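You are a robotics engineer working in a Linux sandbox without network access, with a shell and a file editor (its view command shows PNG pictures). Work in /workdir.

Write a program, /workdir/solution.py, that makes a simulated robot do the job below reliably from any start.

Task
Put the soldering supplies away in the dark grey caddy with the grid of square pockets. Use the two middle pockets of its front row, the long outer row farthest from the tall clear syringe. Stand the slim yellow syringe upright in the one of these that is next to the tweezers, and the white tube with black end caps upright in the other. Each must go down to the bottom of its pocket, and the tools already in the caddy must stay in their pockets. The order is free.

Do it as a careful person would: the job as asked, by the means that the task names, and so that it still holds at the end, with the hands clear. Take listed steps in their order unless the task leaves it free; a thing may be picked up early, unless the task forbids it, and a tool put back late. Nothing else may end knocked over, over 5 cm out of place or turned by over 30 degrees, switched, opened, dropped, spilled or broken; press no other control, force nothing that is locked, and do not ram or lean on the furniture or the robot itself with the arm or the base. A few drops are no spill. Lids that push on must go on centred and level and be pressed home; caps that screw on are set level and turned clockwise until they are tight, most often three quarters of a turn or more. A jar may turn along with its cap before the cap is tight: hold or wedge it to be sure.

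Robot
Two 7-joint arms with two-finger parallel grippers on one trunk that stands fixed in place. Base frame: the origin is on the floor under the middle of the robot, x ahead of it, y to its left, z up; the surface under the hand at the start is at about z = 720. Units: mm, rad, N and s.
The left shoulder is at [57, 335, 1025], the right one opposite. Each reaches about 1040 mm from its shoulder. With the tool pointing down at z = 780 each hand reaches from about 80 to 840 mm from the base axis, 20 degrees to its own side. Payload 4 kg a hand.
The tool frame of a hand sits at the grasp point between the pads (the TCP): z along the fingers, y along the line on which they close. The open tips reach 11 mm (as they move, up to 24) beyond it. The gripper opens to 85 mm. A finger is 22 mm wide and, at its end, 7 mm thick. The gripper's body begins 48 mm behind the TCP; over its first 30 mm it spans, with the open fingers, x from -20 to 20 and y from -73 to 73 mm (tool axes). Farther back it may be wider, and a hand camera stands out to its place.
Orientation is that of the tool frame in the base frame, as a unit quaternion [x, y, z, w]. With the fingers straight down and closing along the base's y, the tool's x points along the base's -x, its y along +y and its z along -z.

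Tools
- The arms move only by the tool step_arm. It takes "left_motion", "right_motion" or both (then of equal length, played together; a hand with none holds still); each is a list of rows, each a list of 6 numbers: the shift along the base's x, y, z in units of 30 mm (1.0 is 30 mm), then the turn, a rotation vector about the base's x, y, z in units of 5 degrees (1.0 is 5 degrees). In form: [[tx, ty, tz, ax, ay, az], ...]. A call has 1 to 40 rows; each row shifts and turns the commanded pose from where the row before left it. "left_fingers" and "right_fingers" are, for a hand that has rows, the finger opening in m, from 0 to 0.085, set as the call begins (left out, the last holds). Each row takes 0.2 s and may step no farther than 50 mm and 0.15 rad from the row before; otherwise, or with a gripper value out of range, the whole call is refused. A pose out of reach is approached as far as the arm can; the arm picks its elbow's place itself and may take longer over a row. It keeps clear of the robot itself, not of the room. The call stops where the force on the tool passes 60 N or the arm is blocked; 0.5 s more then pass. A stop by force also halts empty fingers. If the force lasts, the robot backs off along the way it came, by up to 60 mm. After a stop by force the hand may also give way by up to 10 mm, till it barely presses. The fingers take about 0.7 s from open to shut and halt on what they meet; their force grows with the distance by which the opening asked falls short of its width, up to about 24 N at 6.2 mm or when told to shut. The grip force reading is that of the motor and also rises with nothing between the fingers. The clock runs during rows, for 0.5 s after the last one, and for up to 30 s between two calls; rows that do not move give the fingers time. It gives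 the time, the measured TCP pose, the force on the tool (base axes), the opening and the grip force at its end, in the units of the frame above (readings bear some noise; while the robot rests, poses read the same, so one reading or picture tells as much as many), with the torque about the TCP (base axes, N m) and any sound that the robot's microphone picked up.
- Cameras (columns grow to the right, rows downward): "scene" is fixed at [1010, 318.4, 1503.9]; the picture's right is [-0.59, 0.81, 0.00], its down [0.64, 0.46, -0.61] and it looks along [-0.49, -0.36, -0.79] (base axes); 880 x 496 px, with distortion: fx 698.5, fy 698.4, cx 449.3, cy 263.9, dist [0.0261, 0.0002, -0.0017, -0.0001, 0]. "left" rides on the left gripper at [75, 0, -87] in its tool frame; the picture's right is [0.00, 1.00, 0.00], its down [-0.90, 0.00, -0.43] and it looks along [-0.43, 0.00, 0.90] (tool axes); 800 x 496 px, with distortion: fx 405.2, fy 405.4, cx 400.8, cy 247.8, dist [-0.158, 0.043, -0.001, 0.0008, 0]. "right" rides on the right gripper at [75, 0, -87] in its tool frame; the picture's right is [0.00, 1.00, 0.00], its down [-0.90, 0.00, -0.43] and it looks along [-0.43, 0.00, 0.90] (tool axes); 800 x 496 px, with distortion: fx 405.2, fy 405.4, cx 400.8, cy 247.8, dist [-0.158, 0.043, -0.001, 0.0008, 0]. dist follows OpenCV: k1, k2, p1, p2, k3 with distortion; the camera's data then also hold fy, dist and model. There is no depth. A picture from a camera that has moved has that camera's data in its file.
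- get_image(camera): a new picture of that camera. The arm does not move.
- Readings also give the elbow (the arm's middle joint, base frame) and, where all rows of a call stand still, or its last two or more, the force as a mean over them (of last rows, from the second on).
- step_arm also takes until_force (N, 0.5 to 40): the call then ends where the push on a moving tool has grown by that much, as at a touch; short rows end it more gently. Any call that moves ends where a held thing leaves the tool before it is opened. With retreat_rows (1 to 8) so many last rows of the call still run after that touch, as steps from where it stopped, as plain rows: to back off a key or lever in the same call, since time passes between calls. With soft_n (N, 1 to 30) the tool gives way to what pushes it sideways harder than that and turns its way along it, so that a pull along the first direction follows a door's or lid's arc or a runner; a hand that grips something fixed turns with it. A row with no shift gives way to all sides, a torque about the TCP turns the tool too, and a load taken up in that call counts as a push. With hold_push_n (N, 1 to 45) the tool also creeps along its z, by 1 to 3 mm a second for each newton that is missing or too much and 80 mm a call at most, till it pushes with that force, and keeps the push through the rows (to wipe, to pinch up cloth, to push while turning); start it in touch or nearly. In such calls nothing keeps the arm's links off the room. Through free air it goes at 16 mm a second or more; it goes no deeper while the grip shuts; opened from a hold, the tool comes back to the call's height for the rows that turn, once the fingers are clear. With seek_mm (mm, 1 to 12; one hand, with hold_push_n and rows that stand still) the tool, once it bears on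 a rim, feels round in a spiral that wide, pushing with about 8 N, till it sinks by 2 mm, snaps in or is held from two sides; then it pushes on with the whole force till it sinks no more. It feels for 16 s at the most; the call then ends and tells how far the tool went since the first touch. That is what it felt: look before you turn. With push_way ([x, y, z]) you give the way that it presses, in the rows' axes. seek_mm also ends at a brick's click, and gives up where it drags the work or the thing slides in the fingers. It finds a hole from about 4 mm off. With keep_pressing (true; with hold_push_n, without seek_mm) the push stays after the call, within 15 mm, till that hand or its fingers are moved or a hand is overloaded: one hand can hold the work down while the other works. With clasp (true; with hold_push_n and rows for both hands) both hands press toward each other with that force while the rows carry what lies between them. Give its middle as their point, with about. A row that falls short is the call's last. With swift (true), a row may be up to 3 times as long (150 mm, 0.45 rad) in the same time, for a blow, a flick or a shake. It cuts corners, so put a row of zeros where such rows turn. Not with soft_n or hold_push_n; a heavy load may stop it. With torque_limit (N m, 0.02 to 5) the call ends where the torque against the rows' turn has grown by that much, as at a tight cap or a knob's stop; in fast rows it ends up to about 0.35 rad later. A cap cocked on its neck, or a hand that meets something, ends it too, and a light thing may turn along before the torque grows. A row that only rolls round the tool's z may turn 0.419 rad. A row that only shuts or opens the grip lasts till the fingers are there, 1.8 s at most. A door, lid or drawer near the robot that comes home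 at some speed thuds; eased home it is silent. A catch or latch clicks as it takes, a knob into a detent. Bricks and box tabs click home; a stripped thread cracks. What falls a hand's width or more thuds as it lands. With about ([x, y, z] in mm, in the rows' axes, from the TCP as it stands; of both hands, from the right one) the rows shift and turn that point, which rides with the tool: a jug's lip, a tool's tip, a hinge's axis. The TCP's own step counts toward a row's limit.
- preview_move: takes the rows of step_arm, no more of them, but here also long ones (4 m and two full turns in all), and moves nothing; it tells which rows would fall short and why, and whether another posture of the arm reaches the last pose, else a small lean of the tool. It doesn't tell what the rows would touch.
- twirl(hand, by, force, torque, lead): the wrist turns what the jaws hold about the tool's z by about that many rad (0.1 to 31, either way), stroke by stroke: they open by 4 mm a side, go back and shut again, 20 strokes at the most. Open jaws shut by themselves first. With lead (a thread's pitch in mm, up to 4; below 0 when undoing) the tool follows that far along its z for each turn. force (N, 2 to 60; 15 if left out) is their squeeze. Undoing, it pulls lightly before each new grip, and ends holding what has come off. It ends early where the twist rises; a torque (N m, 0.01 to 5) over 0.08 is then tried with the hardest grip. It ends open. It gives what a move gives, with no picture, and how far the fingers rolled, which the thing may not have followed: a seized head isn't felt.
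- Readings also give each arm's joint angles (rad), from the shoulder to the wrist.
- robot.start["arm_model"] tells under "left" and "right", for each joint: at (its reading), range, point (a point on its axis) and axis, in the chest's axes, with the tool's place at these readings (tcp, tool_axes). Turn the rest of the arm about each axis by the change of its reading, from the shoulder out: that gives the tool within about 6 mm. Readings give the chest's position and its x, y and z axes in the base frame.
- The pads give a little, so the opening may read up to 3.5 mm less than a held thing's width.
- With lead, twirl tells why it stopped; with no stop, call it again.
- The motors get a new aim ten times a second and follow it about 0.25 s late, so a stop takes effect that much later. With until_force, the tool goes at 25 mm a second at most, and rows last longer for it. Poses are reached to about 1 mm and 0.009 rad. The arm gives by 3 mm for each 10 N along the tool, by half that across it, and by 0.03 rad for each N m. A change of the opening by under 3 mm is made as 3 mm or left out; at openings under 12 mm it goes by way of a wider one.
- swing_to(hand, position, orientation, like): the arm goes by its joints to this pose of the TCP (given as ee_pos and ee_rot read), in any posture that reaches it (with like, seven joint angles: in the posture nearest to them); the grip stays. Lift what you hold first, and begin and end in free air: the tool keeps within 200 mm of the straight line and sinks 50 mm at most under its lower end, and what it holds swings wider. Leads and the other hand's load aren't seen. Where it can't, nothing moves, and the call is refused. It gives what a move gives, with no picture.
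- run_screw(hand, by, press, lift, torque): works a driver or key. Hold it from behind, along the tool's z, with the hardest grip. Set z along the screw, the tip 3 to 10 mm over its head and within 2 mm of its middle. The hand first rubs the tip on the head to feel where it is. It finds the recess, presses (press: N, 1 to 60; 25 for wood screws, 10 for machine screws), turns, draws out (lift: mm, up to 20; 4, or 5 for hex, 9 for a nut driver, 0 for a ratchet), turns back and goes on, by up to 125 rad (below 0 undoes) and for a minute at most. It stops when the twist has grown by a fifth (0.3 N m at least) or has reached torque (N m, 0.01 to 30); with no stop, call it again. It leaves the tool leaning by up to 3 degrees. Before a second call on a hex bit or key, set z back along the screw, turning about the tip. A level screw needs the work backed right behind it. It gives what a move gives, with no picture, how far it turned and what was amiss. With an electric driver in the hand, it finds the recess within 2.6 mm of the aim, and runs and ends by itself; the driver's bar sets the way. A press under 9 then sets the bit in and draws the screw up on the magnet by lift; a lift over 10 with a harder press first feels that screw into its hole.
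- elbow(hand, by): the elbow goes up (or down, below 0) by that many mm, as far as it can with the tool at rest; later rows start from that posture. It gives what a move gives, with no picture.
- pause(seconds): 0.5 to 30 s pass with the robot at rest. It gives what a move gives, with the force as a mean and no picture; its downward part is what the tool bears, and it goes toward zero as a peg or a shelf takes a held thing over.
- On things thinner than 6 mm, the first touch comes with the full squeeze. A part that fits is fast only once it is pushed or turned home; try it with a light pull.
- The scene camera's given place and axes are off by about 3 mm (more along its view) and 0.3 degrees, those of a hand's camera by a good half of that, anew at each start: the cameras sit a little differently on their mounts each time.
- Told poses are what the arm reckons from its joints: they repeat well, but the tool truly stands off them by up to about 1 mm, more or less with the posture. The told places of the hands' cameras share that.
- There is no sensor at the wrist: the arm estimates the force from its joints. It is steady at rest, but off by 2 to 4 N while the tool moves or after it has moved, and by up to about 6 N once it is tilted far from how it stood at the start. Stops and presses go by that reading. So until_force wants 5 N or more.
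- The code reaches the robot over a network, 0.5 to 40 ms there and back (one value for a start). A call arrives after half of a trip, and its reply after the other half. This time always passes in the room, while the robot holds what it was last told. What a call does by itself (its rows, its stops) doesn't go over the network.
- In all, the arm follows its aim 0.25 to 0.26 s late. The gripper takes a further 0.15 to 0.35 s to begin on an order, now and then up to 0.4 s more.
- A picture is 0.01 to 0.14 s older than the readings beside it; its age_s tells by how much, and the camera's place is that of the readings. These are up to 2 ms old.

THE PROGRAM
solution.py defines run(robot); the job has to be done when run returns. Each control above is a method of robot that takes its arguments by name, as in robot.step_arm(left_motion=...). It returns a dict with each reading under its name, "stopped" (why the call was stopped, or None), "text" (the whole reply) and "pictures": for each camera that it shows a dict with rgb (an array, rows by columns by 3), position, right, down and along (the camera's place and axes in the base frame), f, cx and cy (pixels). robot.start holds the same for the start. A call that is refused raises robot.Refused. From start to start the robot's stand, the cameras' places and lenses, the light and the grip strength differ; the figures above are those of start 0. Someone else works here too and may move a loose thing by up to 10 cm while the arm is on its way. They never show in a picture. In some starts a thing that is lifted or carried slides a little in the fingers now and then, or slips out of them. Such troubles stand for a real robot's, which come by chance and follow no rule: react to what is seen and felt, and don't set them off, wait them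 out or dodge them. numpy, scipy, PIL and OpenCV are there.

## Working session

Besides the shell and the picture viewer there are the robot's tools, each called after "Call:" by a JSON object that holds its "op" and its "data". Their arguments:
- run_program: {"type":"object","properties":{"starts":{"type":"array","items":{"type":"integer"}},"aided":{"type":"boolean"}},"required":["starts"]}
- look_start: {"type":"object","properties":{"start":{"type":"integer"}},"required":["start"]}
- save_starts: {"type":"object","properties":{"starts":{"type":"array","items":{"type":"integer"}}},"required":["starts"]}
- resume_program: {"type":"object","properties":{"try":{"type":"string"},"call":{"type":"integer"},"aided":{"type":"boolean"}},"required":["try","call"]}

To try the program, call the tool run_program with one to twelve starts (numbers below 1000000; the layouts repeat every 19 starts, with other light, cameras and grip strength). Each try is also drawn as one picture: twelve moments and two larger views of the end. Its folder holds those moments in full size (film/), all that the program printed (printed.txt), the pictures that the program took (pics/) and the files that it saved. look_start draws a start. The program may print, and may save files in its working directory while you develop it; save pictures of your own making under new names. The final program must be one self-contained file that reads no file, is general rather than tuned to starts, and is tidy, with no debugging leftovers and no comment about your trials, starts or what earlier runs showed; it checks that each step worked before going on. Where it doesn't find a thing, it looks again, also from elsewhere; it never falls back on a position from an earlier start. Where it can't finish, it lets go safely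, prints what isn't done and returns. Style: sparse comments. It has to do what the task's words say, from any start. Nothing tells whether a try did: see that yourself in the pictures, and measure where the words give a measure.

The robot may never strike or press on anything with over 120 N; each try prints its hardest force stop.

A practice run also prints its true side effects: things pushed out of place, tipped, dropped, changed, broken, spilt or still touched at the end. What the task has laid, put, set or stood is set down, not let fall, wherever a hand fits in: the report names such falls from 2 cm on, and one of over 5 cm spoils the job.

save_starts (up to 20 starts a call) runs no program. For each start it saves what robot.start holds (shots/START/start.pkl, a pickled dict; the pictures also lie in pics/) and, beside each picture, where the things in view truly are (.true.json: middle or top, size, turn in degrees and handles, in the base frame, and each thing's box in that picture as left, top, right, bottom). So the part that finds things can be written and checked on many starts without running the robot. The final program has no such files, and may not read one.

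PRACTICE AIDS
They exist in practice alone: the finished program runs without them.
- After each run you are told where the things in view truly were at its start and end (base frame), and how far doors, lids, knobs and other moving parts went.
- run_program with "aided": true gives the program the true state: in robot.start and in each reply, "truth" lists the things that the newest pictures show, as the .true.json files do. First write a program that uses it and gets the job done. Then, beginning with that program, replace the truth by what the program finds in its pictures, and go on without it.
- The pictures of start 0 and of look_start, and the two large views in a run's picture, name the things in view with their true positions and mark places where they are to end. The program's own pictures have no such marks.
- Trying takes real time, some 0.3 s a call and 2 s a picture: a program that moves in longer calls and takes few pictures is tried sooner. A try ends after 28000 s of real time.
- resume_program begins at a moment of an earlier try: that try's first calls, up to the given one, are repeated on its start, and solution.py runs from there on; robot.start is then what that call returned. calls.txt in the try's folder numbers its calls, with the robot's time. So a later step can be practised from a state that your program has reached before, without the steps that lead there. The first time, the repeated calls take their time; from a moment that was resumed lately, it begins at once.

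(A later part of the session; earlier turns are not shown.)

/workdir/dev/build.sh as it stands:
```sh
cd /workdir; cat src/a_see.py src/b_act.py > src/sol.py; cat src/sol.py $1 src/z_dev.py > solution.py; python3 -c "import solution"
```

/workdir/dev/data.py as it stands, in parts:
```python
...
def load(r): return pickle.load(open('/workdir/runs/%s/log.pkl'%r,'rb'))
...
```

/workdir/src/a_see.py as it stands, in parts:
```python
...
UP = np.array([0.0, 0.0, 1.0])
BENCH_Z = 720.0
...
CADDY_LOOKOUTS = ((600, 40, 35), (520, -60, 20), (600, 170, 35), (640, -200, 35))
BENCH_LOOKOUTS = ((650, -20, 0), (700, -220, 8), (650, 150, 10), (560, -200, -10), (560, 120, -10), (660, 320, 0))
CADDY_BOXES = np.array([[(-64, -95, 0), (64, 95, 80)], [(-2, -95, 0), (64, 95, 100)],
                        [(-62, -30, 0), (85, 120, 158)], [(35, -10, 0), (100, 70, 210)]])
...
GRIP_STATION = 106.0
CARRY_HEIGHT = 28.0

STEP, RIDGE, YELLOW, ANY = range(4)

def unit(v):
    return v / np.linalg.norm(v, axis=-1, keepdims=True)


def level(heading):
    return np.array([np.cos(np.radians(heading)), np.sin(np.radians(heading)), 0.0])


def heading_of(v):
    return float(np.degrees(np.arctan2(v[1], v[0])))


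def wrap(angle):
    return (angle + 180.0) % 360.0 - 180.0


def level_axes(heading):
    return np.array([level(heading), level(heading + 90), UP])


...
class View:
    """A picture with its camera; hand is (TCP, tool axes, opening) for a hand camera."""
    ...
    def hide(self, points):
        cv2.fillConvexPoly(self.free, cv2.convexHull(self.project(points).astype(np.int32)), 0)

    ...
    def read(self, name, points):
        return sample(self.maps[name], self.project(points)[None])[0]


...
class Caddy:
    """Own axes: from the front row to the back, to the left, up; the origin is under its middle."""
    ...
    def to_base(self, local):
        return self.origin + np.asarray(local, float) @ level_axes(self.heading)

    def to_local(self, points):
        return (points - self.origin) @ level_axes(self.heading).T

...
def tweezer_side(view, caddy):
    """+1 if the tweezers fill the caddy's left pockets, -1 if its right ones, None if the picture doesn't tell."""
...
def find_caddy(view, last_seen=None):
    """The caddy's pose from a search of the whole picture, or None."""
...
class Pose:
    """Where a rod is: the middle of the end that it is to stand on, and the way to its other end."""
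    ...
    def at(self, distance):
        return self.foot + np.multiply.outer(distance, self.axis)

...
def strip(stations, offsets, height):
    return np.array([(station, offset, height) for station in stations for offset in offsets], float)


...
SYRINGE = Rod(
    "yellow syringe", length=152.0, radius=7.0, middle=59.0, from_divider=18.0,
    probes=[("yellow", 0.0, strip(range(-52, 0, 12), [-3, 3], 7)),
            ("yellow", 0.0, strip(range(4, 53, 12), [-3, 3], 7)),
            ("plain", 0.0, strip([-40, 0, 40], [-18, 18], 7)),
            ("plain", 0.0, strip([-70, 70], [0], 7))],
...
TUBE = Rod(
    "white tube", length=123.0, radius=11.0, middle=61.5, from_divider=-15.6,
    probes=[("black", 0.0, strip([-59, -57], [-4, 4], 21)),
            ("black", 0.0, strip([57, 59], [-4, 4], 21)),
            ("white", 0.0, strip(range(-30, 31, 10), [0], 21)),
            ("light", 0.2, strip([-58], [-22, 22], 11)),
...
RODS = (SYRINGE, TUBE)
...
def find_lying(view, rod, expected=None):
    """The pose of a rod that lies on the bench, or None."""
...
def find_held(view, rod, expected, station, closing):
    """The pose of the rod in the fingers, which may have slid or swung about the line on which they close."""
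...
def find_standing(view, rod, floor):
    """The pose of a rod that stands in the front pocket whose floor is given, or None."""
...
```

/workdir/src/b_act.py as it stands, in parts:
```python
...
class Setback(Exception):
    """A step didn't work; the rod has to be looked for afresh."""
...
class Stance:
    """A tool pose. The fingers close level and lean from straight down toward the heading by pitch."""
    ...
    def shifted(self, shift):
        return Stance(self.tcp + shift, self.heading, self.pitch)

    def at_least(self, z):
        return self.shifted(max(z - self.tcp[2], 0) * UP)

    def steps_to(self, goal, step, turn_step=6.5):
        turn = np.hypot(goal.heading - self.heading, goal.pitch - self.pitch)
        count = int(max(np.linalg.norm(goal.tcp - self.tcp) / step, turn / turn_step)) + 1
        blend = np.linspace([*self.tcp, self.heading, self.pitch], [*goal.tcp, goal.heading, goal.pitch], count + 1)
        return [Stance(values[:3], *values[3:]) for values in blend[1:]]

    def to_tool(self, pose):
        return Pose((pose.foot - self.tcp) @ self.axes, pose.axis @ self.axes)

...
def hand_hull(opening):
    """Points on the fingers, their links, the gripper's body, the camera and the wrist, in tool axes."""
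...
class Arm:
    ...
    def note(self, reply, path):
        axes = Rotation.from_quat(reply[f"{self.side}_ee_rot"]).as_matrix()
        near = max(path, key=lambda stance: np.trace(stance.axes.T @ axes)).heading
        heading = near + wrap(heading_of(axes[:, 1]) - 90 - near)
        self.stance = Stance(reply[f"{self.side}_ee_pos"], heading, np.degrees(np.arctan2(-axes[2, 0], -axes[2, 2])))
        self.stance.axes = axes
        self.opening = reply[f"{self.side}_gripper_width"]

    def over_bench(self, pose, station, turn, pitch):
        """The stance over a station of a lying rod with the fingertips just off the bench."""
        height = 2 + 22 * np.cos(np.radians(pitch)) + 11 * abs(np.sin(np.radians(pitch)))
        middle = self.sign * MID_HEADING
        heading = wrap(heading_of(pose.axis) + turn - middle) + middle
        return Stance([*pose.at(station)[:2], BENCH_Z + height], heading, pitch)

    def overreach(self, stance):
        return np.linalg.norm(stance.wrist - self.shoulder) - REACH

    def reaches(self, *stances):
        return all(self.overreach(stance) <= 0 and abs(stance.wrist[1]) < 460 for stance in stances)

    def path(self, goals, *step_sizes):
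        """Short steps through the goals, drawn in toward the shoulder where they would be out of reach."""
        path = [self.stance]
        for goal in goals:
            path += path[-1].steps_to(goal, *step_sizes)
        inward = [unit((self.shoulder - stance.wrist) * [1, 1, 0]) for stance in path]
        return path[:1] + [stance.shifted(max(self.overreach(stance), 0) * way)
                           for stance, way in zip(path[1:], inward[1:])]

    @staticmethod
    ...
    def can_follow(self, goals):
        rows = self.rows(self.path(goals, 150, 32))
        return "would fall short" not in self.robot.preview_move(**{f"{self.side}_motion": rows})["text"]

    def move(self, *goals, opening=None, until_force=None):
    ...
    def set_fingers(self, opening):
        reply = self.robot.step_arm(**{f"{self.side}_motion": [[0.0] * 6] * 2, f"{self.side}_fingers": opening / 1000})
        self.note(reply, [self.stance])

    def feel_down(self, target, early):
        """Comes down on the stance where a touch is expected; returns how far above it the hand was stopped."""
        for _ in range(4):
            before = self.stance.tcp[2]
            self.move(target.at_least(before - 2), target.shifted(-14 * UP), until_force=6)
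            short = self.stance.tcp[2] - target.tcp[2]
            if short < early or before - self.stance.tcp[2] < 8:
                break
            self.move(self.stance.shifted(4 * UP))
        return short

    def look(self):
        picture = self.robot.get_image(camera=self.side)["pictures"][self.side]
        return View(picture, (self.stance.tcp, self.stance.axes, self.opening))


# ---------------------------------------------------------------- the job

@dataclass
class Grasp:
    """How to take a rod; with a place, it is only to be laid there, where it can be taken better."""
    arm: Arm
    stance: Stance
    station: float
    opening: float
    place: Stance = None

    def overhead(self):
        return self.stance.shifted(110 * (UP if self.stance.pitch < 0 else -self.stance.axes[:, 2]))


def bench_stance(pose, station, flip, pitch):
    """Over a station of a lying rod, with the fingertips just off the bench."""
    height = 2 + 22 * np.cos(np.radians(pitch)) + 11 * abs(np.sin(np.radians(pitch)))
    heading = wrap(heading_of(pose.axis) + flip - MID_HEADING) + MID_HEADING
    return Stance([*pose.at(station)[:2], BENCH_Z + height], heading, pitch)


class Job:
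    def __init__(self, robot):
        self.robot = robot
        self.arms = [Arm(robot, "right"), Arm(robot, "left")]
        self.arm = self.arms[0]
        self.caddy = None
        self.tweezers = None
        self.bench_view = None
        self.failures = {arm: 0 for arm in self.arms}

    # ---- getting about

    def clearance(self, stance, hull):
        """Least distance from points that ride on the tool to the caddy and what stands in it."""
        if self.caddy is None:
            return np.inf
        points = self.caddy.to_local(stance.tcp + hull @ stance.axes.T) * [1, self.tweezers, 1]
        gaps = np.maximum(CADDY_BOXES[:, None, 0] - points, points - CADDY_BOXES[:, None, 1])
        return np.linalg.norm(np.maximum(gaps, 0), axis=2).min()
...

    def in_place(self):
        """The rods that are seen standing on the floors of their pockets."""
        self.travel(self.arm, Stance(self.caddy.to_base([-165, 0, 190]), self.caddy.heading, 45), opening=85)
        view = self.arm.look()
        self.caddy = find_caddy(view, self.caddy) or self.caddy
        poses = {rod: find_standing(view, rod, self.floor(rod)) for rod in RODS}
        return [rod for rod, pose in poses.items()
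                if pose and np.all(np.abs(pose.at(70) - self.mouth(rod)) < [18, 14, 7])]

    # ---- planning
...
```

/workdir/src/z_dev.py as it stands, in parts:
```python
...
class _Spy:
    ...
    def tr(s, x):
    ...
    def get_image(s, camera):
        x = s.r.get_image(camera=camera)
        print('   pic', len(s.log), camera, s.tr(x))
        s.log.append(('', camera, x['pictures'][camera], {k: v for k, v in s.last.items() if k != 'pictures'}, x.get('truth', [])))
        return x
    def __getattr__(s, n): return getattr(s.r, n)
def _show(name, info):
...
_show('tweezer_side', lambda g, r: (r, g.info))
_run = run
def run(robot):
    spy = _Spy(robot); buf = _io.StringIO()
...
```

```bash
cd /workdir && python3 - <<'EOF'
s=open('src/b_act.py').read()
head=s[:s.index('# ---------------------------------------------------------------- the job')]
job='''# ---------------------------------------------------------------- the job

@dataclass
class Plan:
    """A way to get at a lying rod: to "stand" it in its pocket, or first to "shift" or "drag" it to a better place."""
    action: str
    arm: Arm
    stance: Stance
    station: float
    opening: float
    goal: Stance
    cost: float

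    def overhead(self):
        return self.stance.shifted(110 * (UP if self.stance.pitch < 0 else -self.stance.axes[:, 2]))

    def is_like(self, other):
        return self.arm is other.arm and np.linalg.norm(self.stance.wrist - other.stance.wrist) < 20


class Job:
    def __init__(self, robot):
        self.robot = robot
        self.arms = [Arm(robot, "right"), Arm(robot, "left")]
        self.arm = self.arms[0]
        self.caddy = None
        self.tweezers = None
        self.bench_view = None
        self.tried = []
        self.hold = None
        self.taken_at = None

    # ---- getting about

    def clearance(self, stance, hull):
        """Least distance from points that ride on the tool to the caddy and what stands in it."""
        if self.caddy is None:
            return np.inf
        points = self.caddy.to_local(stance.tcp + hull @ stance.axes.T) * [1, self.tweezers, 1]
        gaps = np.maximum(CADDY_BOXES[:, None, 0] - points, points - CADDY_BOXES[:, None, 1])
        return np.linalg.norm(np.maximum(gaps, 0), axis=2).min()

    def travel(self, arm, goal, opening=None, load=None):
        """Goes to the goal straight, or else as little higher up as keeps clear of the caddy."""
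        hull = hand_hull(round(max(arm.opening, opening or 0)))
        hull = hull if load is None else np.vstack([hull, load])
        margin = max(min(20, self.clearance(arm.stance, hull), self.clearance(goal, hull)) - 2, 1)
        for z in np.arange(BENCH_Z, BENCH_Z + 360, 30):
            start, end = arm.stance.at_least(z), goal.at_least(z)
            if all(self.clearance(arm.drawn_in(stance), hull) >= margin for stance in start.steps_to(end, 20)):
                break
        arm.move(*([start] if arm.stance.tcp[2] < z else []), *([end] if goal.tcp[2] < z else []), goal,
                 opening=opening)

    def use(self, arm):
        for other in self.arms:
            if other is not arm and np.linalg.norm(other.stance.tcp - other.parking.tcp) > 10:
                self.travel(other, other.parking)
        self.arm = arm

    def look_from(self, x, y, pitch, opening=20):
        self.use(self.arms[1] if y > 200 else self.arms[0])
        self.travel(self.arm, Stance([x, y, BENCH_Z + 235], 0, pitch), opening=opening)
        return self.arm.look()

    # ---- finding things

    def survey(self):
        for lookout in CADDY_LOOKOUTS:
            view = self.look_from(*lookout, opening=85)
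            caddy = find_caddy(view, self.caddy)
            side = caddy and (self.tweezers or tweezer_side(view, caddy))
            if side:
                self.caddy, self.tweezers = caddy, side
                return
        raise Setback("the caddy was not found")

    def locate(self, rod):
        self.bench_view = self.look_from(*BENCH_LOOKOUTS[0])
        pose = find_lying(self.bench_view, rod)
        pose = pose or find_lying(View(self.robot.get_image(camera="scene")["pictures"]["scene"]), rod)
        for lookout in BENCH_LOOKOUTS[1:]:
            pose = pose or find_lying(self.look_from(*lookout), rod)
        if pose is None:
            raise Setback("it was not found")
        return pose

    def mouth(self, rod):
        return self.caddy.mouth(0, 2.5 + self.tweezers * rod.from_divider / Caddy.PITCH)

    def floor(self, rod):
        return self.mouth(rod) - (Caddy.RIMS[0] - Caddy.FLOOR) * UP

    def in_place(self):
        """The rods that are seen standing on the floors of their pockets."""
        for _ in range(2):
            self.travel(self.arm, Stance(self.caddy.to_base([-165, 0, 190]), self.caddy.heading, 45), opening=85)
            view = self.arm.look()
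            caddy = find_caddy(view, self.caddy)
            if caddy is not None and np.linalg.norm(caddy.origin - self.caddy.origin) < 25:
                self.caddy = caddy
                break
            self.survey()
        poses = {rod: find_standing(view, rod, self.floor(rod)) for rod in RODS}
        return [rod for rod, pose in poses.items()
                if pose and np.all(np.abs(pose.at(70) - self.mouth(rod)) < [18, 14, 7])]

    # ---- planning

    def pocket_stance(self, arm, rod):
        """The stance nearest to square on in which the arm reaches the rod's pocket, or None."""
        for turn in (0, 5, 10, 15, 20):
            heading = self.caddy.heading - arm.sign * turn
            low = Stance(self.mouth(rod) - 8 * level(heading) + 20 * UP, heading, 43)
            if arm.reaches(low, low.shifted(110 * UP)):
                return low
        return None

    def fitting_opening(self, rod, stance):
        for play in (22, 12):
            opening = 2 * rod.radius + play
            if all(self.clearance(stance.shifted(z * UP), hand_hull(opening)) > 4 for z in (0, 50, 100)):
                return opening
        return None

    def standing_plans(self, rod, pose):
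        """Grasps from which a quarter turn of the hand brings the rod upright."""
        for arm, pitch in product(self.arms, (-45, -35)):
            stance, goal = arm.over_bench(pose, GRIP_STATION, 0, pitch), self.pocket_stance(arm, rod)
            opening = goal and arm.reaches(stance, stance.shifted(-14 * UP)) and self.fitting_opening(rod, stance)
            if opening:
                cost = (abs(stance.heading) / 90 + abs(goal.heading - self.caddy.heading) / 8 + (pitch + 45) / 20
                        + (arm is not self.arms[0]))
                yield Plan("stand", arm, stance, GRIP_STATION, opening, goal, cost)

    def is_bare(self, spot, rod, pose):
        """Whether the bench around a spot is empty, but for the rod itself."""
        around = strip(range(-25, int(rod.length) + 26, 5), range(-40, 41, 5), 0)
        points = spot.foot + around @ level_axes(heading_of(spot.axis))
        nearest = pose.at(np.clip((points - pose.foot) @ pose.axis, 0, rod.length))
        points = points[np.linalg.norm(points - nearest, axis=1) > 30]
        bare = self.bench_view.read("light", points) * self.bench_view.read("plain", points)
        return (bare > 0.3).mean() > 0.985

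    def shifting_plans(self, rod, pose):
        """Grasps that lay the rod in front of the caddy, where a standing grasp gets it."""
        spots = []
        for x, y, heading in product((-150, -175), range(-180, 181, 60), (-100, -140, 140, 100)):
            axis = level(self.caddy.heading + heading)
            spot = Pose(self.caddy.to_base([x, y, rod.radius]) - rod.middle * axis, axis)
            costs = [plan.cost for plan in self.standing_plans(rod, spot) if plan.arm.overreach(plan.stance) < -15]
            if costs:
                spots.append((min(costs) + 10 * (not self.is_bare(spot, rod, pose)), spot))
        for arm, turn, pitch, station in product(self.arms, (0, 180), (-30, -15, 0, 15, 30), (rod.middle, 28, 95)):
            stance = arm.over_bench(pose, station, turn, pitch)
            opening = arm.reaches(stance, stance.shifted(35 * UP)) and self.fitting_opening(rod, stance)
            if not opening:
                continue
            effort = (abs(pitch) / 30 + abs(station - rod.middle) / 25 + abs(stance.heading) / 200
                      + (arm is not self.arms[0]) - opening / 20)
            plans = []
            for cost, spot in spots:
                goal = arm.over_bench(spot, station, turn, pitch)
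                cost += effort + abs(goal.heading - stance.heading) / 90 + np.linalg.norm(goal.tcp - stance.tcp) / 150
                plans.append(Plan("shift", arm, stance, station, opening, goal, cost))
            for plan in sorted(plans, key=lambda plan: plan.cost):
                if arm.reaches(plan.goal, plan.goal.shifted(35 * UP)) and self.fitting_opening(rod, plan.goal):
                    yield plan
                    break

    def dragging_plans(self, rod, pose):
        """Touches on top of a rod that lies too near the caddy for a grasp, to draw it away."""
        for arm, turn, pitch in product(self.arms, (-90, 90), (8, 16, 24)):
            stance = arm.over_bench(pose, rod.middle, turn, pitch)
            ahead = level(stance.heading)
            stance = stance.shifted(2 * rod.radius * UP - 22 * np.sin(np.radians(pitch)) * ahead)
            opening = arm.reaches(stance, stance.shifted(35 * UP)) and self.fitting_opening(rod, stance)
            if opening and (self.caddy.origin - pose.at(rod.middle)) @ ahead > 0:
                cost = pitch / 8 + (arm is not self.arms[0])
                yield Plan("drag", arm, stance, rod.middle, opening, stance.shifted(-DRAG * ahead), cost)

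    def choose_plan(self, rod, pose):
        def repeats(plan):
            return sum(plan.is_like(other) for other in self.tried)

        for plans in (self.standing_plans, self.shifting_plans, self.dragging_plans):
            fresh = [plan for plan in plans(rod, pose) if repeats(plan) < 3]
            for plan in sorted(fresh, key=lambda plan: plan.cost + repeats(plan))[:12]:
                self.use(plan.arm)
                if plan.arm.can_follow([plan.overhead(), plan.stance, plan.goal.shifted(60 * UP), plan.goal]):
                    return plan
        raise Setback("no hand can get at it")

    # ---- handling

    def close_in(self, rod, pose):
        """Brings the open fingers just over the rod, following it if it has been moved."""
        for _ in range(6):
            plan = self.choose_plan(rod, pose)
            for stance in (plan.overhead(), plan.stance.shifted(35 * UP)):
                self.travel(self.arm, stance, opening=plan.opening)
                seen = find_lying(self.arm.look(), rod, pose)
                shift = seen and (seen.at(plan.station) - pose.at(plan.station)) * [1, 1, 0]
                if seen is None or np.linalg.norm(shift) > 10 or seen.axis @ pose.axis < 0.995:
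                    break
            else:
                turn = wrap(heading_of(seen.axis) - heading_of(pose.axis))
                plan.stance = Stance(plan.stance.tcp + shift, plan.stance.heading + turn, plan.stance.pitch)
                return plan, seen
            self.rise()
            pose = seen or self.locate(rod)
        raise Setback("it doesn't stay where it was seen")

    def rise(self):
        self.arm.move(self.arm.stance.at_least(BENCH_Z + 130))

    def touch(self, plan):
        self.tried.append(plan)
        if abs(self.arm.feel_down(plan.stance.shifted(-2 * UP), 7)) > 7:
            raise Setback("the fingers came down on something else")

    def drag(self, plan):
        self.touch(plan)
        self.arm.move(self.arm.stance.shifted(-DRAG * level(plan.stance.heading) - 2 * UP), until_force=25)
        self.rise()

    def pick(self, rod, plan, pose):
        self.touch(plan)
        self.arm.move(self.arm.stance.shifted(2.3 * UP))
        self.arm.set_fingers(0)
        self.taken_at = self.arm.stance
        self.hold = self.taken_at.to_tool(pose)
        self.check_grip(rod)
        if plan.action == "stand":
            self.look_at_hold(rod)
        self.arm.move(self.taken_at.shifted(CARRY_HEIGHT * UP))

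    def check_grip(self, rod):
        if abs(self.arm.opening - 2 * rod.radius) > 4:
            raise Setback("it is not in the fingers")

    def look_at_hold(self, rod):
        """Notes how the rod sits in the fingers; returns the picture with the rod masked out."""
        stance, view = self.arm.stance, self.arm.look()
        pads = -self.hold.foot @ self.hold.axis - 9
        pose = find_held(view, rod, stance.to_base(self.hold), pads, stance.axes[:, 1])
        if pose is None:
            raise Setback("it can't be made out in the fingers")
        self.hold = stance.to_tool(pose)
        view.hide(pose.hull(rod.length, rod.radius + 2))
        return view

    def carry(self, rod, goal):
        self.travel(self.arm, goal, load=self.hold.hull(rod.length, rod.radius))

    def lay(self, rod, place):
        """Returns where the rod should now lie."""
        self.carry(rod, place.shifted(CARRY_HEIGHT * UP))
        if self.arm.opening < 1.5:
            raise Setback("it is not in the fingers")
        self.arm.feel_down(place, 6)
        pose = place.to_base(self.hold)
        self.let_go(rod)
        return pose

    def let_go(self, rod):
        stance = self.arm.stance
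        at_pocket = self.hold is not None and stance.to_base(self.hold).axis[2] > 0.8
        self.arm.set_fingers(max(self.arm.opening, 2 * rod.radius + (7 if at_pocket else 12)))
        self.hold = None
        if at_pocket:
            self.arm.move(stance.shifted(25 * UP - 80 * level(stance.heading)))
        else:
            self.rise()

    def upright(self, rod, foot):
        """The stance that has the held rod upright with its foot at the given place."""
        at_pocket = self.pocket_stance(self.arm, rod)
        pitch = np.degrees(np.arctan2(-self.hold.axis[0], -self.hold.axis[2]))
        if at_pocket is None:
            raise Setback("its pocket is out of reach")
        if not 22 < pitch < 75 or -self.hold.foot @ self.hold.axis < 90:
            raise Setback("it has slid too far in the fingers")
        stance = Stance(foot, at_pocket.heading, pitch)
        return stance.shifted(-stance.axes @ self.hold.foot)

    def insert(self, rod):
        """Lines the rod up over its pocket, both seen in the same picture, and lowers it to the floor."""
        arm, nudge, over = self.arm, 0.0, False
        for _ in range(12):
            ahead = level(self.caddy.heading)
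            goal = self.upright(rod, self.mouth(rod) + 14 * UP + (nudge if over else -85) * ahead)
            if over:
                arm.move(goal)
            else:
                self.carry(rod, goal)
            self.check_grip(rod)
            caddy = find_caddy(self.look_at_hold(rod), self.caddy)
            if caddy is None:
                raise Setback("the caddy is out of sight")
            moved = np.linalg.norm(caddy.origin - self.caddy.origin) > 15
            self.caddy = caddy
            held = arm.stance.to_base(self.hold)
            miss = held.foot - self.mouth(rod) - nudge * ahead
            if over and np.linalg.norm(miss[:2]) < 4 and held.axis[2] > np.cos(np.radians(3)):
                left = arm.feel_down(self.upright(rod, self.floor(rod) + nudge * ahead), 12)
                self.check_grip(rod)
                if left < 12:
                    return self.let_go(rod)
                # The pocket's back wall is the higher one, so the height of the stop tells which wall was met.
                nudge += -2 if left + Caddy.FLOOR > sum(Caddy.RIMS[:2]) / 2 else 2
                nudge = nudge if abs(nudge) < 5 else 0.0
                arm.move(arm.stance.at_least(goal.tcp[2]))
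            over = not moved
        raise Setback("it doesn't go into its pocket")

    def put_away(self, rod):
        pose = self.locate(rod)
        for _ in range(8):
            plan, pose = self.close_in(rod, pose)
            if plan.action == "drag":
                self.drag(plan)
                pose = self.locate(rod)
                continue
            self.pick(rod, plan, pose)
            if plan.action == "stand":
                return self.insert(rod)
            pose = self.lay(rod, plan.goal)
        raise Setback("it can't be brought to where a hand can take it")

    def recover(self, rod):
        """Leaves the hand empty and in free air; a rod that it still holds goes back to where it lay."""
        self.arm.settle()
        if self.hold is not None and self.arm.opening > 1.5 and self.arm.stance.tcp[2] > self.taken_at.tcp[2] + 5:
            self.lay(rod, self.taken_at)
        else:
            self.let_go(rod)

    def attempt(self, step, rod):
        try:
            step(rod)
        except (Setback, self.robot.Refused) as setback:
            print(f"{rod.name}: {setback}")
            return False
        return True

    def work(self):
        tries = dict.fromkeys(RODS, 0)
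        self.missing = list(RODS)
        while any(tries[rod] < TRIES for rod in self.missing):
            rod = min(self.missing, key=lambda rod: tries[rod] // (TRIES // 2))
            tries[rod] += 1
            if not self.attempt(self.put_away, rod):
                any(self.attempt(self.recover, rod) for _ in range(3))
            self.attempt(self.take_stock, rod)
        for rod in self.missing:
            print(f"Not done: the {rod.name} is not standing in its pocket.")


def run(robot):
    Job(robot).work()
'''
job=job.replace('''    def in_place(self):
        """The rods that are seen standing on the floors of their pockets."""
''','''    def take_stock(self):
        """Notes which rods are not seen standing on the floors of their pockets."""
''').replace('''        return [rod for rod, pose in poses.items()
                if pose and np.all(np.abs(pose.at(70) - self.mouth(rod)) < [18, 14, 7])]
''','''        self.missing = [rod for rod, pose in poses.items()
                        if pose is None or np.any(np.abs(pose.at(70) - self.mouth(rod)) > [18, 14, 7])]
''').replace('''        self.tried = []
''','''        self.missing = list(RODS)
        self.tried = []
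''')
job=job[:job.index('    def attempt(self')]+'''    def attempt(self, step, *rods):
        try:
            step(*rods)
        except (Setback, self.robot.Refused) as setback:
            print(*(rod.name for rod in rods), setback, sep=": ")
            return False
        return True

    def work(self):
        if not any(self.attempt(self.survey) for _ in range(2)):
            return
        for rod in 2 * RODS:
            for _ in range(3):
                if rod not in self.missing:
                    break
                if not self.attempt(self.put_away, rod) and not any(self.attempt(self.recover, rod) for _ in range(3)):
                    return
                self.attempt(self.take_stock)


def run(robot):
    job = Job(robot)
    job.work()
    for rod in job.missing:
        print(f"Not done: the {rod.name} is not standing in its pocket.")
'''
head=head.replace('''    def path(self, goals, *step_sizes):
        """Short steps through the goals, drawn in toward the shoulder where they would be out of reach."""
''','''    def drawn_in(self, stance):
        return stance.shifted(max(self.overreach(stance), 0) * unit((self.shoulder - stance.wrist) * [1, 1, 0]))

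    def path(self, goals, *step_sizes):
        """Short steps through the goals, drawn in toward the shoulder where they would be out of reach."""
''').replace('''        inward = [unit((self.shoulder - stance.wrist) * [1, 1, 0]) for stance in path]
        return path[:1] + [stance.shifted(max(self.overreach(stance), 0) * way)
                           for stance, way in zip(path[1:], inward[1:])]
''','''        return path[:1] + [self.drawn_in(stance) for stance in path[1:]]
''').replace('''    def feel_down(self''','''    def settle(self):
        self.note(self.robot.pause(seconds=1.0), [self.stance])

    def feel_down(self''')
open('src/b_act.py','w').write(head+job)
a=open('src/a_see.py').read()
if 'DRAG' not in a: open('src/a_see.py','w').write(a.replace('CARRY_HEIGHT = 28.0\n','CARRY_HEIGHT = 28.0\nDRAG = 55.0\n'))
z=open('src/z_dev.py').read()
if 'preview_move' not in z:
    z=z.replace('''    def __getattr__''','''    def preview_move(s, **k):
        x = s.r.preview_move(**k); print('   preview', len(list(k.values())[0]), x['text'][:200]); return x
    def pause(s, **k):
        x = s.r.pause(**k); s.last = {**s.last, **x}; print('   pause', s.tr(x)); return x
    def __getattr__''')
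    z=z.replace('''_run = run
''','''_cp = Job.choose_plan
def _choose(self, rod, pose):
    p = _cp(self, rod, pose); print('   PLAN', p.action, p.arm.side, p.stance.tcp.round(), round(p.stance.heading), p.stance.pitch, p.station, p.opening, '->', p.goal.tcp.round(), round(p.goal.heading), round(p.cost, 1)); return p
Job.choose_plan = _choose
_run = run
''')
    open('src/z_dev.py','w').write(z)
EOF
cat > dev/prep.py <<'EOF'

# ======== DEV: rearranges things before the job
def _put(job, rod, local, heading, push=0):
    """lay rod with its middle at caddy-local (x,y), then push it toward +x by push"""
    pose = job.locate(rod)
    axis = level(heading); spot = Pose(job.caddy.to_base([*local, rod.radius]) - rod.middle * axis, axis)
    def plans(rod, pose):
        for arm, turn, pitch in product(job.arms, (0, 180), (0, 15, -15, 30, -30)):
            a, b = arm.over_bench(pose, rod.middle, turn, pitch), arm.over_bench(spot, rod.middle, turn, pitch)
            if arm.reaches(a, b, a.shifted(35 * UP), b.shifted(35 * UP)) and job.fitting_opening(rod, b):
                yield Plan('shift', arm, a, rod.middle, 2 * rod.radius + 22, b, abs(pitch) / 30 + abs(a.heading - b.heading) / 90 + abs(a.heading) / 200)
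    job.standing_plans = plans
    plan, pose = job.close_in(rod, pose); job.pick(rod, plan, pose); job.lay(rod, plan.goal)
    if push:
        job.use(job.arms[0]); arm = job.arm
        h = min((wrap(heading + 90), wrap(heading - 90)), key=abs)
        st = arm.over_bench(spot, rod.middle, h - heading, 10).shifted(-(rod.radius + 25) * level(h))
        job.travel(arm, st.shifted(60 * UP), opening=36); arm.move(st)
        arm.move(st.shifted((10 + push) * level(h)), until_force=20); arm.move(arm.stance.shifted(-20 * level(h))); job.rise()
def prepare(spy):
    key = tuple(round(v) for v in spy.start['right_ee_pos'][:2])
    cases = CASES[min(range(19), key=lambda i: np.abs(np.array(_KEYS[i]) - key).sum())]
    job = Job(spy); job.survey()
    for r, *a in cases: _put(job, {'S': SYRINGE, 'T': TUBE}[r], *a)
    job.travel(job.arm, job.arm.parking)
    print('---- prepared', cases)
_KEYS = [(580.1,-236.7),(518,-165.2),(571.9,-256.3),(584.9,-225.6),(519.3,-160),(506.2,-198.8),(523.8,-142.9),(495.8,-223),(506.1,-198.8),(447.1,-107.1),(497.9,-218.1),(512.7,-180.1),(513.5,-178),(491.5,-231.3),(517.1,-168.4),(502.9,-205.4),(556.7,-192.8),(497,-219.6),(516.4,-259.3)]
EOF
cat > dev/cases.py <<'EOF'
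CASES = {0: [('S', (-140, 10), -90, 55)], 3: [('S', (-140, -20), -80, 45)], 6: [('T', (-140, -20), 90, 50)], 1: []}
EOF
cat dev/prep.py dev/cases.py > dev/x.py; sh dev/build.sh dev/x.py; python3 - <<'EOF'
import json,glob
for i in range(19):
    for f in glob.glob(f'/workdir/shots/{i}/pics/*.true.json'):
        d=json.load(open(f)); d=d if isinstance(d,list) else d['things']
        c=[t['centre'] for t in d if t['name']=='flux syringe']
        if c: print(i,c[0][0]+160,c[0][1]-74,end='; '); break
EOF
```

```text
0 820.0 100.0; 1 770.0 50.0; 2 820.0 50.0; 3 820.0 100.0; 4 770.0 50.0; 5 820.0 50.0; 6 820.0 100.0; 7 770.0 50.0; 8 820.0 50.0; 9 820.0 100.0; 10 770.0 50.0; 11 820.0 50.0; 12 820.0 100.0; 13 770.0 50.0; 14 820.0 50.0; 15 770.0 50.0; 16 820.0 50.0; 17 820.0 50.0; 18 820.0 50.0; 
```

Call:
{"op": "run_program", "data": {"starts": [0,3,6,20], "aided": true}}

```text
start 0: the program ran to its end; ended at 504 s after 282 calls; force stops 0; side effects: none; picture: runs/013_start0/film.png
truly, at the start (base frame, mm): flux syringe middle [660.0, 174.0, 727.0], turned 0.0 degrees; tweezer caddy first pocket top [774.0, 115.0, 724.0], turned -90.0 degrees; solder wire tube middle [771.0, -148.0, 733.0], turned 52.0 degrees; tweezer caddy second pocket top [774.0, 84.0, 724.0], turned -90.0 degrees; ceramic tweezers middle [781.0, 155.0, 790.0], turned -135.0 degrees; solder wire middle [750.0, -337.0, 725.0]; straight tweezers middle [779.0, 184.0, 782.0], turned -135.0 degrees; glass dispenser dish middle [885.0, -285.0, 841.0], slid to -0.0 (shut 0.0, open 6.0); straight tweezers middle [811.0, 186.0, 795.0], turned -136.0 degrees; glass dispenser pump cap middle [885.0, -285.0, 817.0], turned -110.0 degrees; steel pick middle [808.0, 151.0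, 782.0], turned -135.0 degrees; coated tweezers middle [840.0, 184.0, 798.0], turned -136.0 degrees; straight tweezers middle [811.0, 124.0, 795.0], turned -136.0 degrees; lint-free wipe middle [856.0, 351.0, 791.0], its own corners [[800.0, 416.0, 791.0], [804.0, 281.0, 791.0], [912.0, 285.0, 791.0], [908.0, 420.0, 791.0]], 100% lying open; glass alcohol dispenser middle [885.0, -285.0, 771.0], turned -110.0 degrees; straight tweezers middle [839.0, 152.0, 794.0], turned -136.0 degrees
truly, at the end (base frame, mm): flux syringe middle [711.0, 94.0, 727.0], turned 0.0 degrees; tweezer caddy first pocket top [774.0, 115.0, 724.0], turned -90.0 degrees; solder wire tube middle [773.0, 84.0, 786.0], turned 75.0 degrees; tweezer caddy second pocket top [774.0, 84.0, 724.0], turned -90.0 degrees; ceramic tweezers middle [781.0, 155.0, 790.0], turned -136.0 degrees; straight tweezers middle [811.0, 124.0, 795.0], turned -136.0 degrees; straight tweezers middle [779.0, 184.0, 782.0], turned -135.0 degrees; steel pick middle [808.0, 151.0, 782.0], turned -135.0 degrees; straight tweezers middle [811.0, 186.0, 795.0], turned -136.0 degrees; solder wire middle [790.0, -6.0, 779.0]; straight tweezers middle [839.0, 152.0, 794.0], turned -136.0 degrees; steel probe middle [840.0, 121.0, 789.0], turned -135.0 degrees; coated tweezers middle [840.0, 184.0, 798.0], turned -136.0 degrees; large syringe middle [876.0, 125.0, 837.0], turned -136.0 degrees; tweezer caddy middle [820.0, 100.0, 770.0], turned -90.0 degrees; coated tweezers middle [873.0, 183.0, 806.0], turned -135.0 degrees
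truly, parts that move: glass dispenser dish slides from 0 (shut) to 6 (open) mm: -0 at the start, -0 to -0 on the way, -0 at the end; zoom ring turns from 0 (shut) to 120 (open) degrees: 0 at the start, 0 to 0 on the way, 0 at the end; microscope head arm turns from -35 (shut) to 35 (open) degrees: -0 at the start, -0 to -0 on the way, -0 at the end; video microscope slides from -20 (shut) to 20 (open) mm: -0 at the start, -0 to -0 on the way, -0 at the end; microscope boom turns from -4 (shut) to 18 (open) degrees: 0 at the start, 0 to 0 on the way, 0 at the end; focus knob turns from -180 (shut) to 180 (open) degrees: -0.3 at the start, -0.3 to -0.3 on the way, -0.3 at the end; elbow lock knob turns from 0 (shut) to 180 (open) degrees: 0 at the start, 0 to 0 on the way, 0 at the end; microscope elbow turns from -40 (shut) to 6 (open) degrees: 0 at the start, 0 to 0 on the way, 0 at the end
yellow syringe: it can't be brought to where a hand can take it
yellow syringe: no hand can get at it
yellow syringe: no hand can get at it
yellow syringe: no hand can get at it
yellow syringe: no hand can get at it
yellow syringe: no hand can get at it
Not done: the yellow syringe is not standing in its pocket.

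start 3: the program ran to its end; ended at 267 s after 166 calls; force stops 0; side effects: none; picture: runs/013_start3/film.png
truly, at the start (base frame, mm): flux syringe middle [660.0, 174.0, 727.0], turned 0.0 degrees; tweezer caddy first pocket top [774.0, 115.0, 724.0], turned -90.0 degrees; solder wire tube middle [771.0, -148.0, 733.0], turned 52.0 degrees; tweezer caddy second pocket top [774.0, 84.0, 724.0], turned -90.0 degrees; ceramic tweezers middle [781.0, 155.0, 790.0], turned -135.0 degrees; solder wire middle [750.0, -337.0, 725.0]; glass dispenser dish middle [885.0, -285.0, 841.0], slid to -0.0 (shut 0.0, open 6.0); glass dispenser pump cap middle [885.0, -285.0, 817.0], turned -110.0 degrees; glass alcohol dispenser middle [885.0, -285.0, 771.0], turned -110.0 degrees; ring light lead middle [690.0, -594.0, 902.0]; straight tweezers middle [779.0, 184.0, 782.0], turned -135.0 degrees; microscope boom middle [961.0, -372.0, 920.0], turned to 0.0 degrees (shut -4.0, open 18.0); microscope head arm middle [773.0, -586.0, 951.0], turned to -0.0 degrees (shut -35.0, open 35.0); silicone work mat middle [751.0, -526.0, 722.0], turned -90.0 degrees; video microscope middle [621.0, -634.0, 1011.0], slid to -0.0 (shut -20.0, open 20.0); straight tweezers middle [811.0, 186.0, 795.0], turned -136.0 degrees
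truly, at the end (base frame, mm): flux syringe middle [741.0, 71.0, 727.0], turned -170.0 degrees; tweezer caddy first pocket top [774.0, 115.0, 724.0], turned -90.0 degrees; solder wire tube middle [773.0, 84.0, 786.0], turned 73.0 degrees; tweezer caddy second pocket top [774.0, 84.0, 724.0], turned -90.0 degrees; ceramic tweezers middle [781.0, 155.0, 790.0], turned -136.0 degrees; straight tweezers middle [811.0, 124.0, 795.0], turned -136.0 degrees; straight tweezers middle [779.0, 184.0, 782.0], turned -135.0 degrees; steel pick middle [808.0, 151.0, 782.0], turned -135.0 degrees; straight tweezers middle [811.0, 186.0, 795.0], turned -136.0 degrees; solder wire middle [783.0, -12.0, 778.0]; straight tweezers middle [839.0, 152.0, 794.0], turned -136.0 degrees; steel probe middle [840.0, 121.0, 789.0], turned -135.0 degrees; coated tweezers middle [840.0, 184.0, 798.0], turned -136.0 degrees; large syringe middle [876.0, 125.0, 837.0], turned -136.0 degrees; tweezer caddy middle [820.0, 100.0, 770.0], turned -90.0 degrees; coated tweezers middle [873.0, 183.0, 806.0], turned -135.0 degrees
truly, parts that move: glass dispenser dish slides from 0 (shut) to 6 (open) mm: -0 at the start, -0 to -0 on the way, -0 at the end; microscope boom turns from -4 (shut) to 18 (open) degrees: 0 at the start, 0 to 0 on the way, 0 at the end; microscope head arm turns from -35 (shut) to 35 (open) degrees: -0 at the start, -0 to -0 on the way, -0 at the end; video microscope slides from -20 (shut) to 20 (open) mm: -0 at the start, -0 to -0 on the way, -0 at the end; microscope boom link turns from -18 (shut) to 4 (open) degrees: -0 at the start, -0 to -0 on the way, -0 at the end; elbow lock knob turns from 0 (shut) to 180 (open) degrees: 0 at the start, 0 to 0 on the way, 0 at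 the end; microscope elbow turns from -40 (shut) to 6 (open) degrees: 0 at the start, 0 to 0 on the way, 0 at the end
yellow syringe: no hand can get at it
yellow syringe: no hand can get at it
yellow syringe: no hand can get at it
yellow syringe: no hand can get at it
yellow syringe: no hand can get at it
yellow syringe: no hand can get at it
Not done: the yellow syringe is not standing in its pocket.

start 6: the program ran to its end; ended at 422 s after 236 calls; force stops 0; side effects: none; picture: runs/013_start6/film.png
truly, at the start (base frame, mm): flux syringe middle [660.0, 174.0, 727.0], turned 0.0 degrees; tweezer caddy first pocket top [774.0, 115.0, 724.0], turned -90.0 degrees; solder wire tube middle [771.0, -148.0, 733.0], turned 52.0 degrees; tweezer caddy second pocket top [774.0, 84.0, 724.0], turned -90.0 degrees; ceramic tweezers middle [781.0, 155.0, 790.0], turned -135.0 degrees; straight tweezers middle [779.0, 184.0, 782.0], turned -135.0 degrees; straight tweezers middle [811.0, 186.0, 795.0], turned -136.0 degrees; straight tweezers middle [811.0, 124.0, 795.0], turned -136.0 degrees; steel pick middle [808.0, 151.0, 782.0], turned -135.0 degrees; coated tweezers middle [840.0, 184.0, 798.0], turned -136.0 degrees; straight tweezers middle [839.0, 152.0, 794.0], turned -136.0 degrees; steel probe middle [840.0, 121.0, 789.0], turned -135.0 degrees; solder wire middle [750.0, -337.0, 725.0]; coated tweezers middle [873.0, 183.0, 806.0], turned -135.0 degrees; large syringe middle [876.0, 125.0, 837.0], turned -136.0 degrees; glass dispenser dish middle [885.0, -285.0, 841.0], slid to -0.0 (shut 0.0, open 6.0)
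truly, at the end (base frame, mm): flux syringe middle [774.0, 119.0, 800.0], turned 45.0 degrees; tweezer caddy first pocket top [774.0, 115.0, 724.0], turned -90.0 degrees; solder wire tube middle [731.0, 79.0, 731.0], turned 178.0 degrees; tweezer caddy second pocket top [774.0, 84.0, 724.0], turned -90.0 degrees; ceramic tweezers middle [781.0, 155.0, 790.0], turned -136.0 degrees; straight tweezers middle [811.0, 124.0, 795.0], turned -136.0 degrees; straight tweezers middle [779.0, 184.0, 782.0], turned -135.0 degrees; steel pick middle [808.0, 151.0, 782.0], turned -135.0 degrees; straight tweezers middle [811.0, 186.0, 795.0], turned -136.0 degrees; straight tweezers middle [839.0, 152.0, 794.0], turned -136.0 degrees; steel probe middle [840.0, 121.0, 789.0], turned -135.0 degrees; solder wire middle [724.0, -6.0, 721.0]; coated tweezers middle [840.0, 184.0, 798.0], turned -136.0 degrees; large syringe middle [876.0, 125.0, 837.0], turned -136.0 degrees; tweezer caddy middle [820.0, 100.0, 770.0], turned -90.0 degrees; coated tweezers middle [873.0, 183.0, 806.0], turned -135.0 degrees
truly, parts that move: glass dispenser dish slides from 0 (shut) to 6 (open) mm: -0 at the start, -0 to -0 on the way, -0 at the end; elbow lock knob turns from 0 (shut) to 180 (open) degrees: 0 at the start, 0 to 0 on the way, 0 at the end; microscope boom turns from -4 (shut) to 18 (open) degrees: 0 at the start, 0 to 0 on the way, 0 at the end; zoom ring turns from 0 (shut) to 120 (open) degrees: 0 at the start, 0 to 0 on the way, 0 at the end; video microscope slides from -20 (shut) to 20 (open) mm: -0 at the start, -0 to -0 on the way, -0 at the end; microscope head arm turns from -35 (shut) to 35 (open) degrees: -0 at the start, -0 to -0 on the way, -0 at the end
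white tube: it can't be brought to where a hand can take it
white tube: no hand can get at it
white tube: no hand can get at it
white tube: no hand can get at it
white tube: no hand can get at it
white tube: no hand can get at it
Not done: the white tube is not standing in its pocket.

start 20: the program ran to its end; ended at 413 s after 236 calls; force stops 0; side effects: none; picture: runs/013_start20/film.png
truly, at the start (base frame, mm): flux syringe middle [610.0, 124.0, 727.0], turned 0.0 degrees; tweezer caddy first pocket top [724.0, 65.0, 724.0], turned -90.0 degrees; solder wire tube middle [721.0, -198.0, 733.0], turned 52.0 degrees; tweezer caddy second pocket top [724.0, 34.0, 724.0], turned -90.0 degrees; ceramic tweezers middle [731.0, 105.0, 790.0], turned -135.0 degrees; glass dispenser dish middle [835.0, -335.0, 841.0], slid to -0.0 (shut 0.0, open 6.0); solder wire middle [700.0, -387.0, 725.0]; glass dispenser pump cap middle [835.0, -335.0, 817.0], turned -110.0 degrees; glass alcohol dispenser middle [835.0, -335.0, 771.0], turned -110.0 degrees; straight tweezers middle [729.0, 134.0, 782.0], turned -135.0 degrees; straight tweezers middle [761.0, 136.0, 795.0], turned -136.0 degrees; straight tweezers middle [761.0, 74.0, 795.0], turned -136.0 degrees; steel pick middle [758.0, 101.0, 782.0], turned -135.0 degrees; coated tweezers middle [790.0, 134.0, 798.0], turned -136.0 degrees; tweezer caddy middle [770.0, 50.0, 770.0], turned -90.0 degrees; steel probe middle [790.0, 71.0, 789.0], turned -135.0 degrees
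truly, at the end (base frame, mm): flux syringe middle [687.0, 20.0, 727.0], turned 10.0 degrees; tweezer caddy first pocket top [724.0, 65.0, 724.0], turned -90.0 degrees; solder wire tube middle [723.0, 34.0, 786.0], turned 77.0 degrees; tweezer caddy second pocket top [724.0, 34.0, 724.0], turned -90.0 degrees; ceramic tweezers middle [731.0, 105.0, 790.0], turned -136.0 degrees; straight tweezers middle [761.0, 74.0, 795.0], turned -136.0 degrees; straight tweezers middle [729.0, 134.0, 782.0], turned -135.0 degrees; steel pick middle [758.0, 101.0, 782.0], turned -135.0 degrees; straight tweezers middle [761.0, 136.0, 795.0], turned -136.0 degrees; solder wire middle [738.0, -59.0, 778.0]; straight tweezers middle [789.0, 102.0, 794.0], turned -136.0 degrees; steel probe middle [790.0, 71.0, 789.0], turned -135.0 degrees; coated tweezers middle [790.0, 134.0, 798.0], turned -136.0 degrees; large syringe middle [826.0, 75.0, 837.0], turned -136.0 degrees; tweezer caddy middle [770.0, 50.0, 770.0], turned -90.0 degrees; coated tweezers middle [823.0, 133.0, 806.0], turned -135.0 degrees
truly, parts that move: glass dispenser dish slides from 0 (shut) to 6 (open) mm: -0 at the start, -0 to -0 on the way, -0 at the end; microscope boom turns from -4 (shut) to 18 (open) degrees: 0 at the start, 0 to 0 on the way, 0 at the end; elbow lock knob turns from 0 (shut) to 180 (open) degrees: 0 at the start, 0 to 0 on the way, 0 at the end; video microscope slides from -20 (shut) to 20 (open) mm: -0 at the start, -0 to -0 on the way, -0 at the end; microscope head arm turns from -35 (shut) to 35 (open) degrees: -0 at the start, -0 to -0 on the way, -0 at the end; microscope boom link turns from -18 (shut) to 4 (open) degrees: -0 at the start, -0 to -0 on the way, -0 at the end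; microscope elbow turns from -40 (shut) to 6 (open) degrees: 0 at the start, 0 to 0 on the way, 0 at the end
yellow syringe: it can't be brought to where a hand can take it
yellow syringe: no hand can get at it
yellow syringe: no hand can get at it
yellow syringe: no hand can get at it
yellow syringe: no hand can get at it
yellow syringe: no hand can get at it
Not done: the yellow syringe is not standing in its pocket.
```

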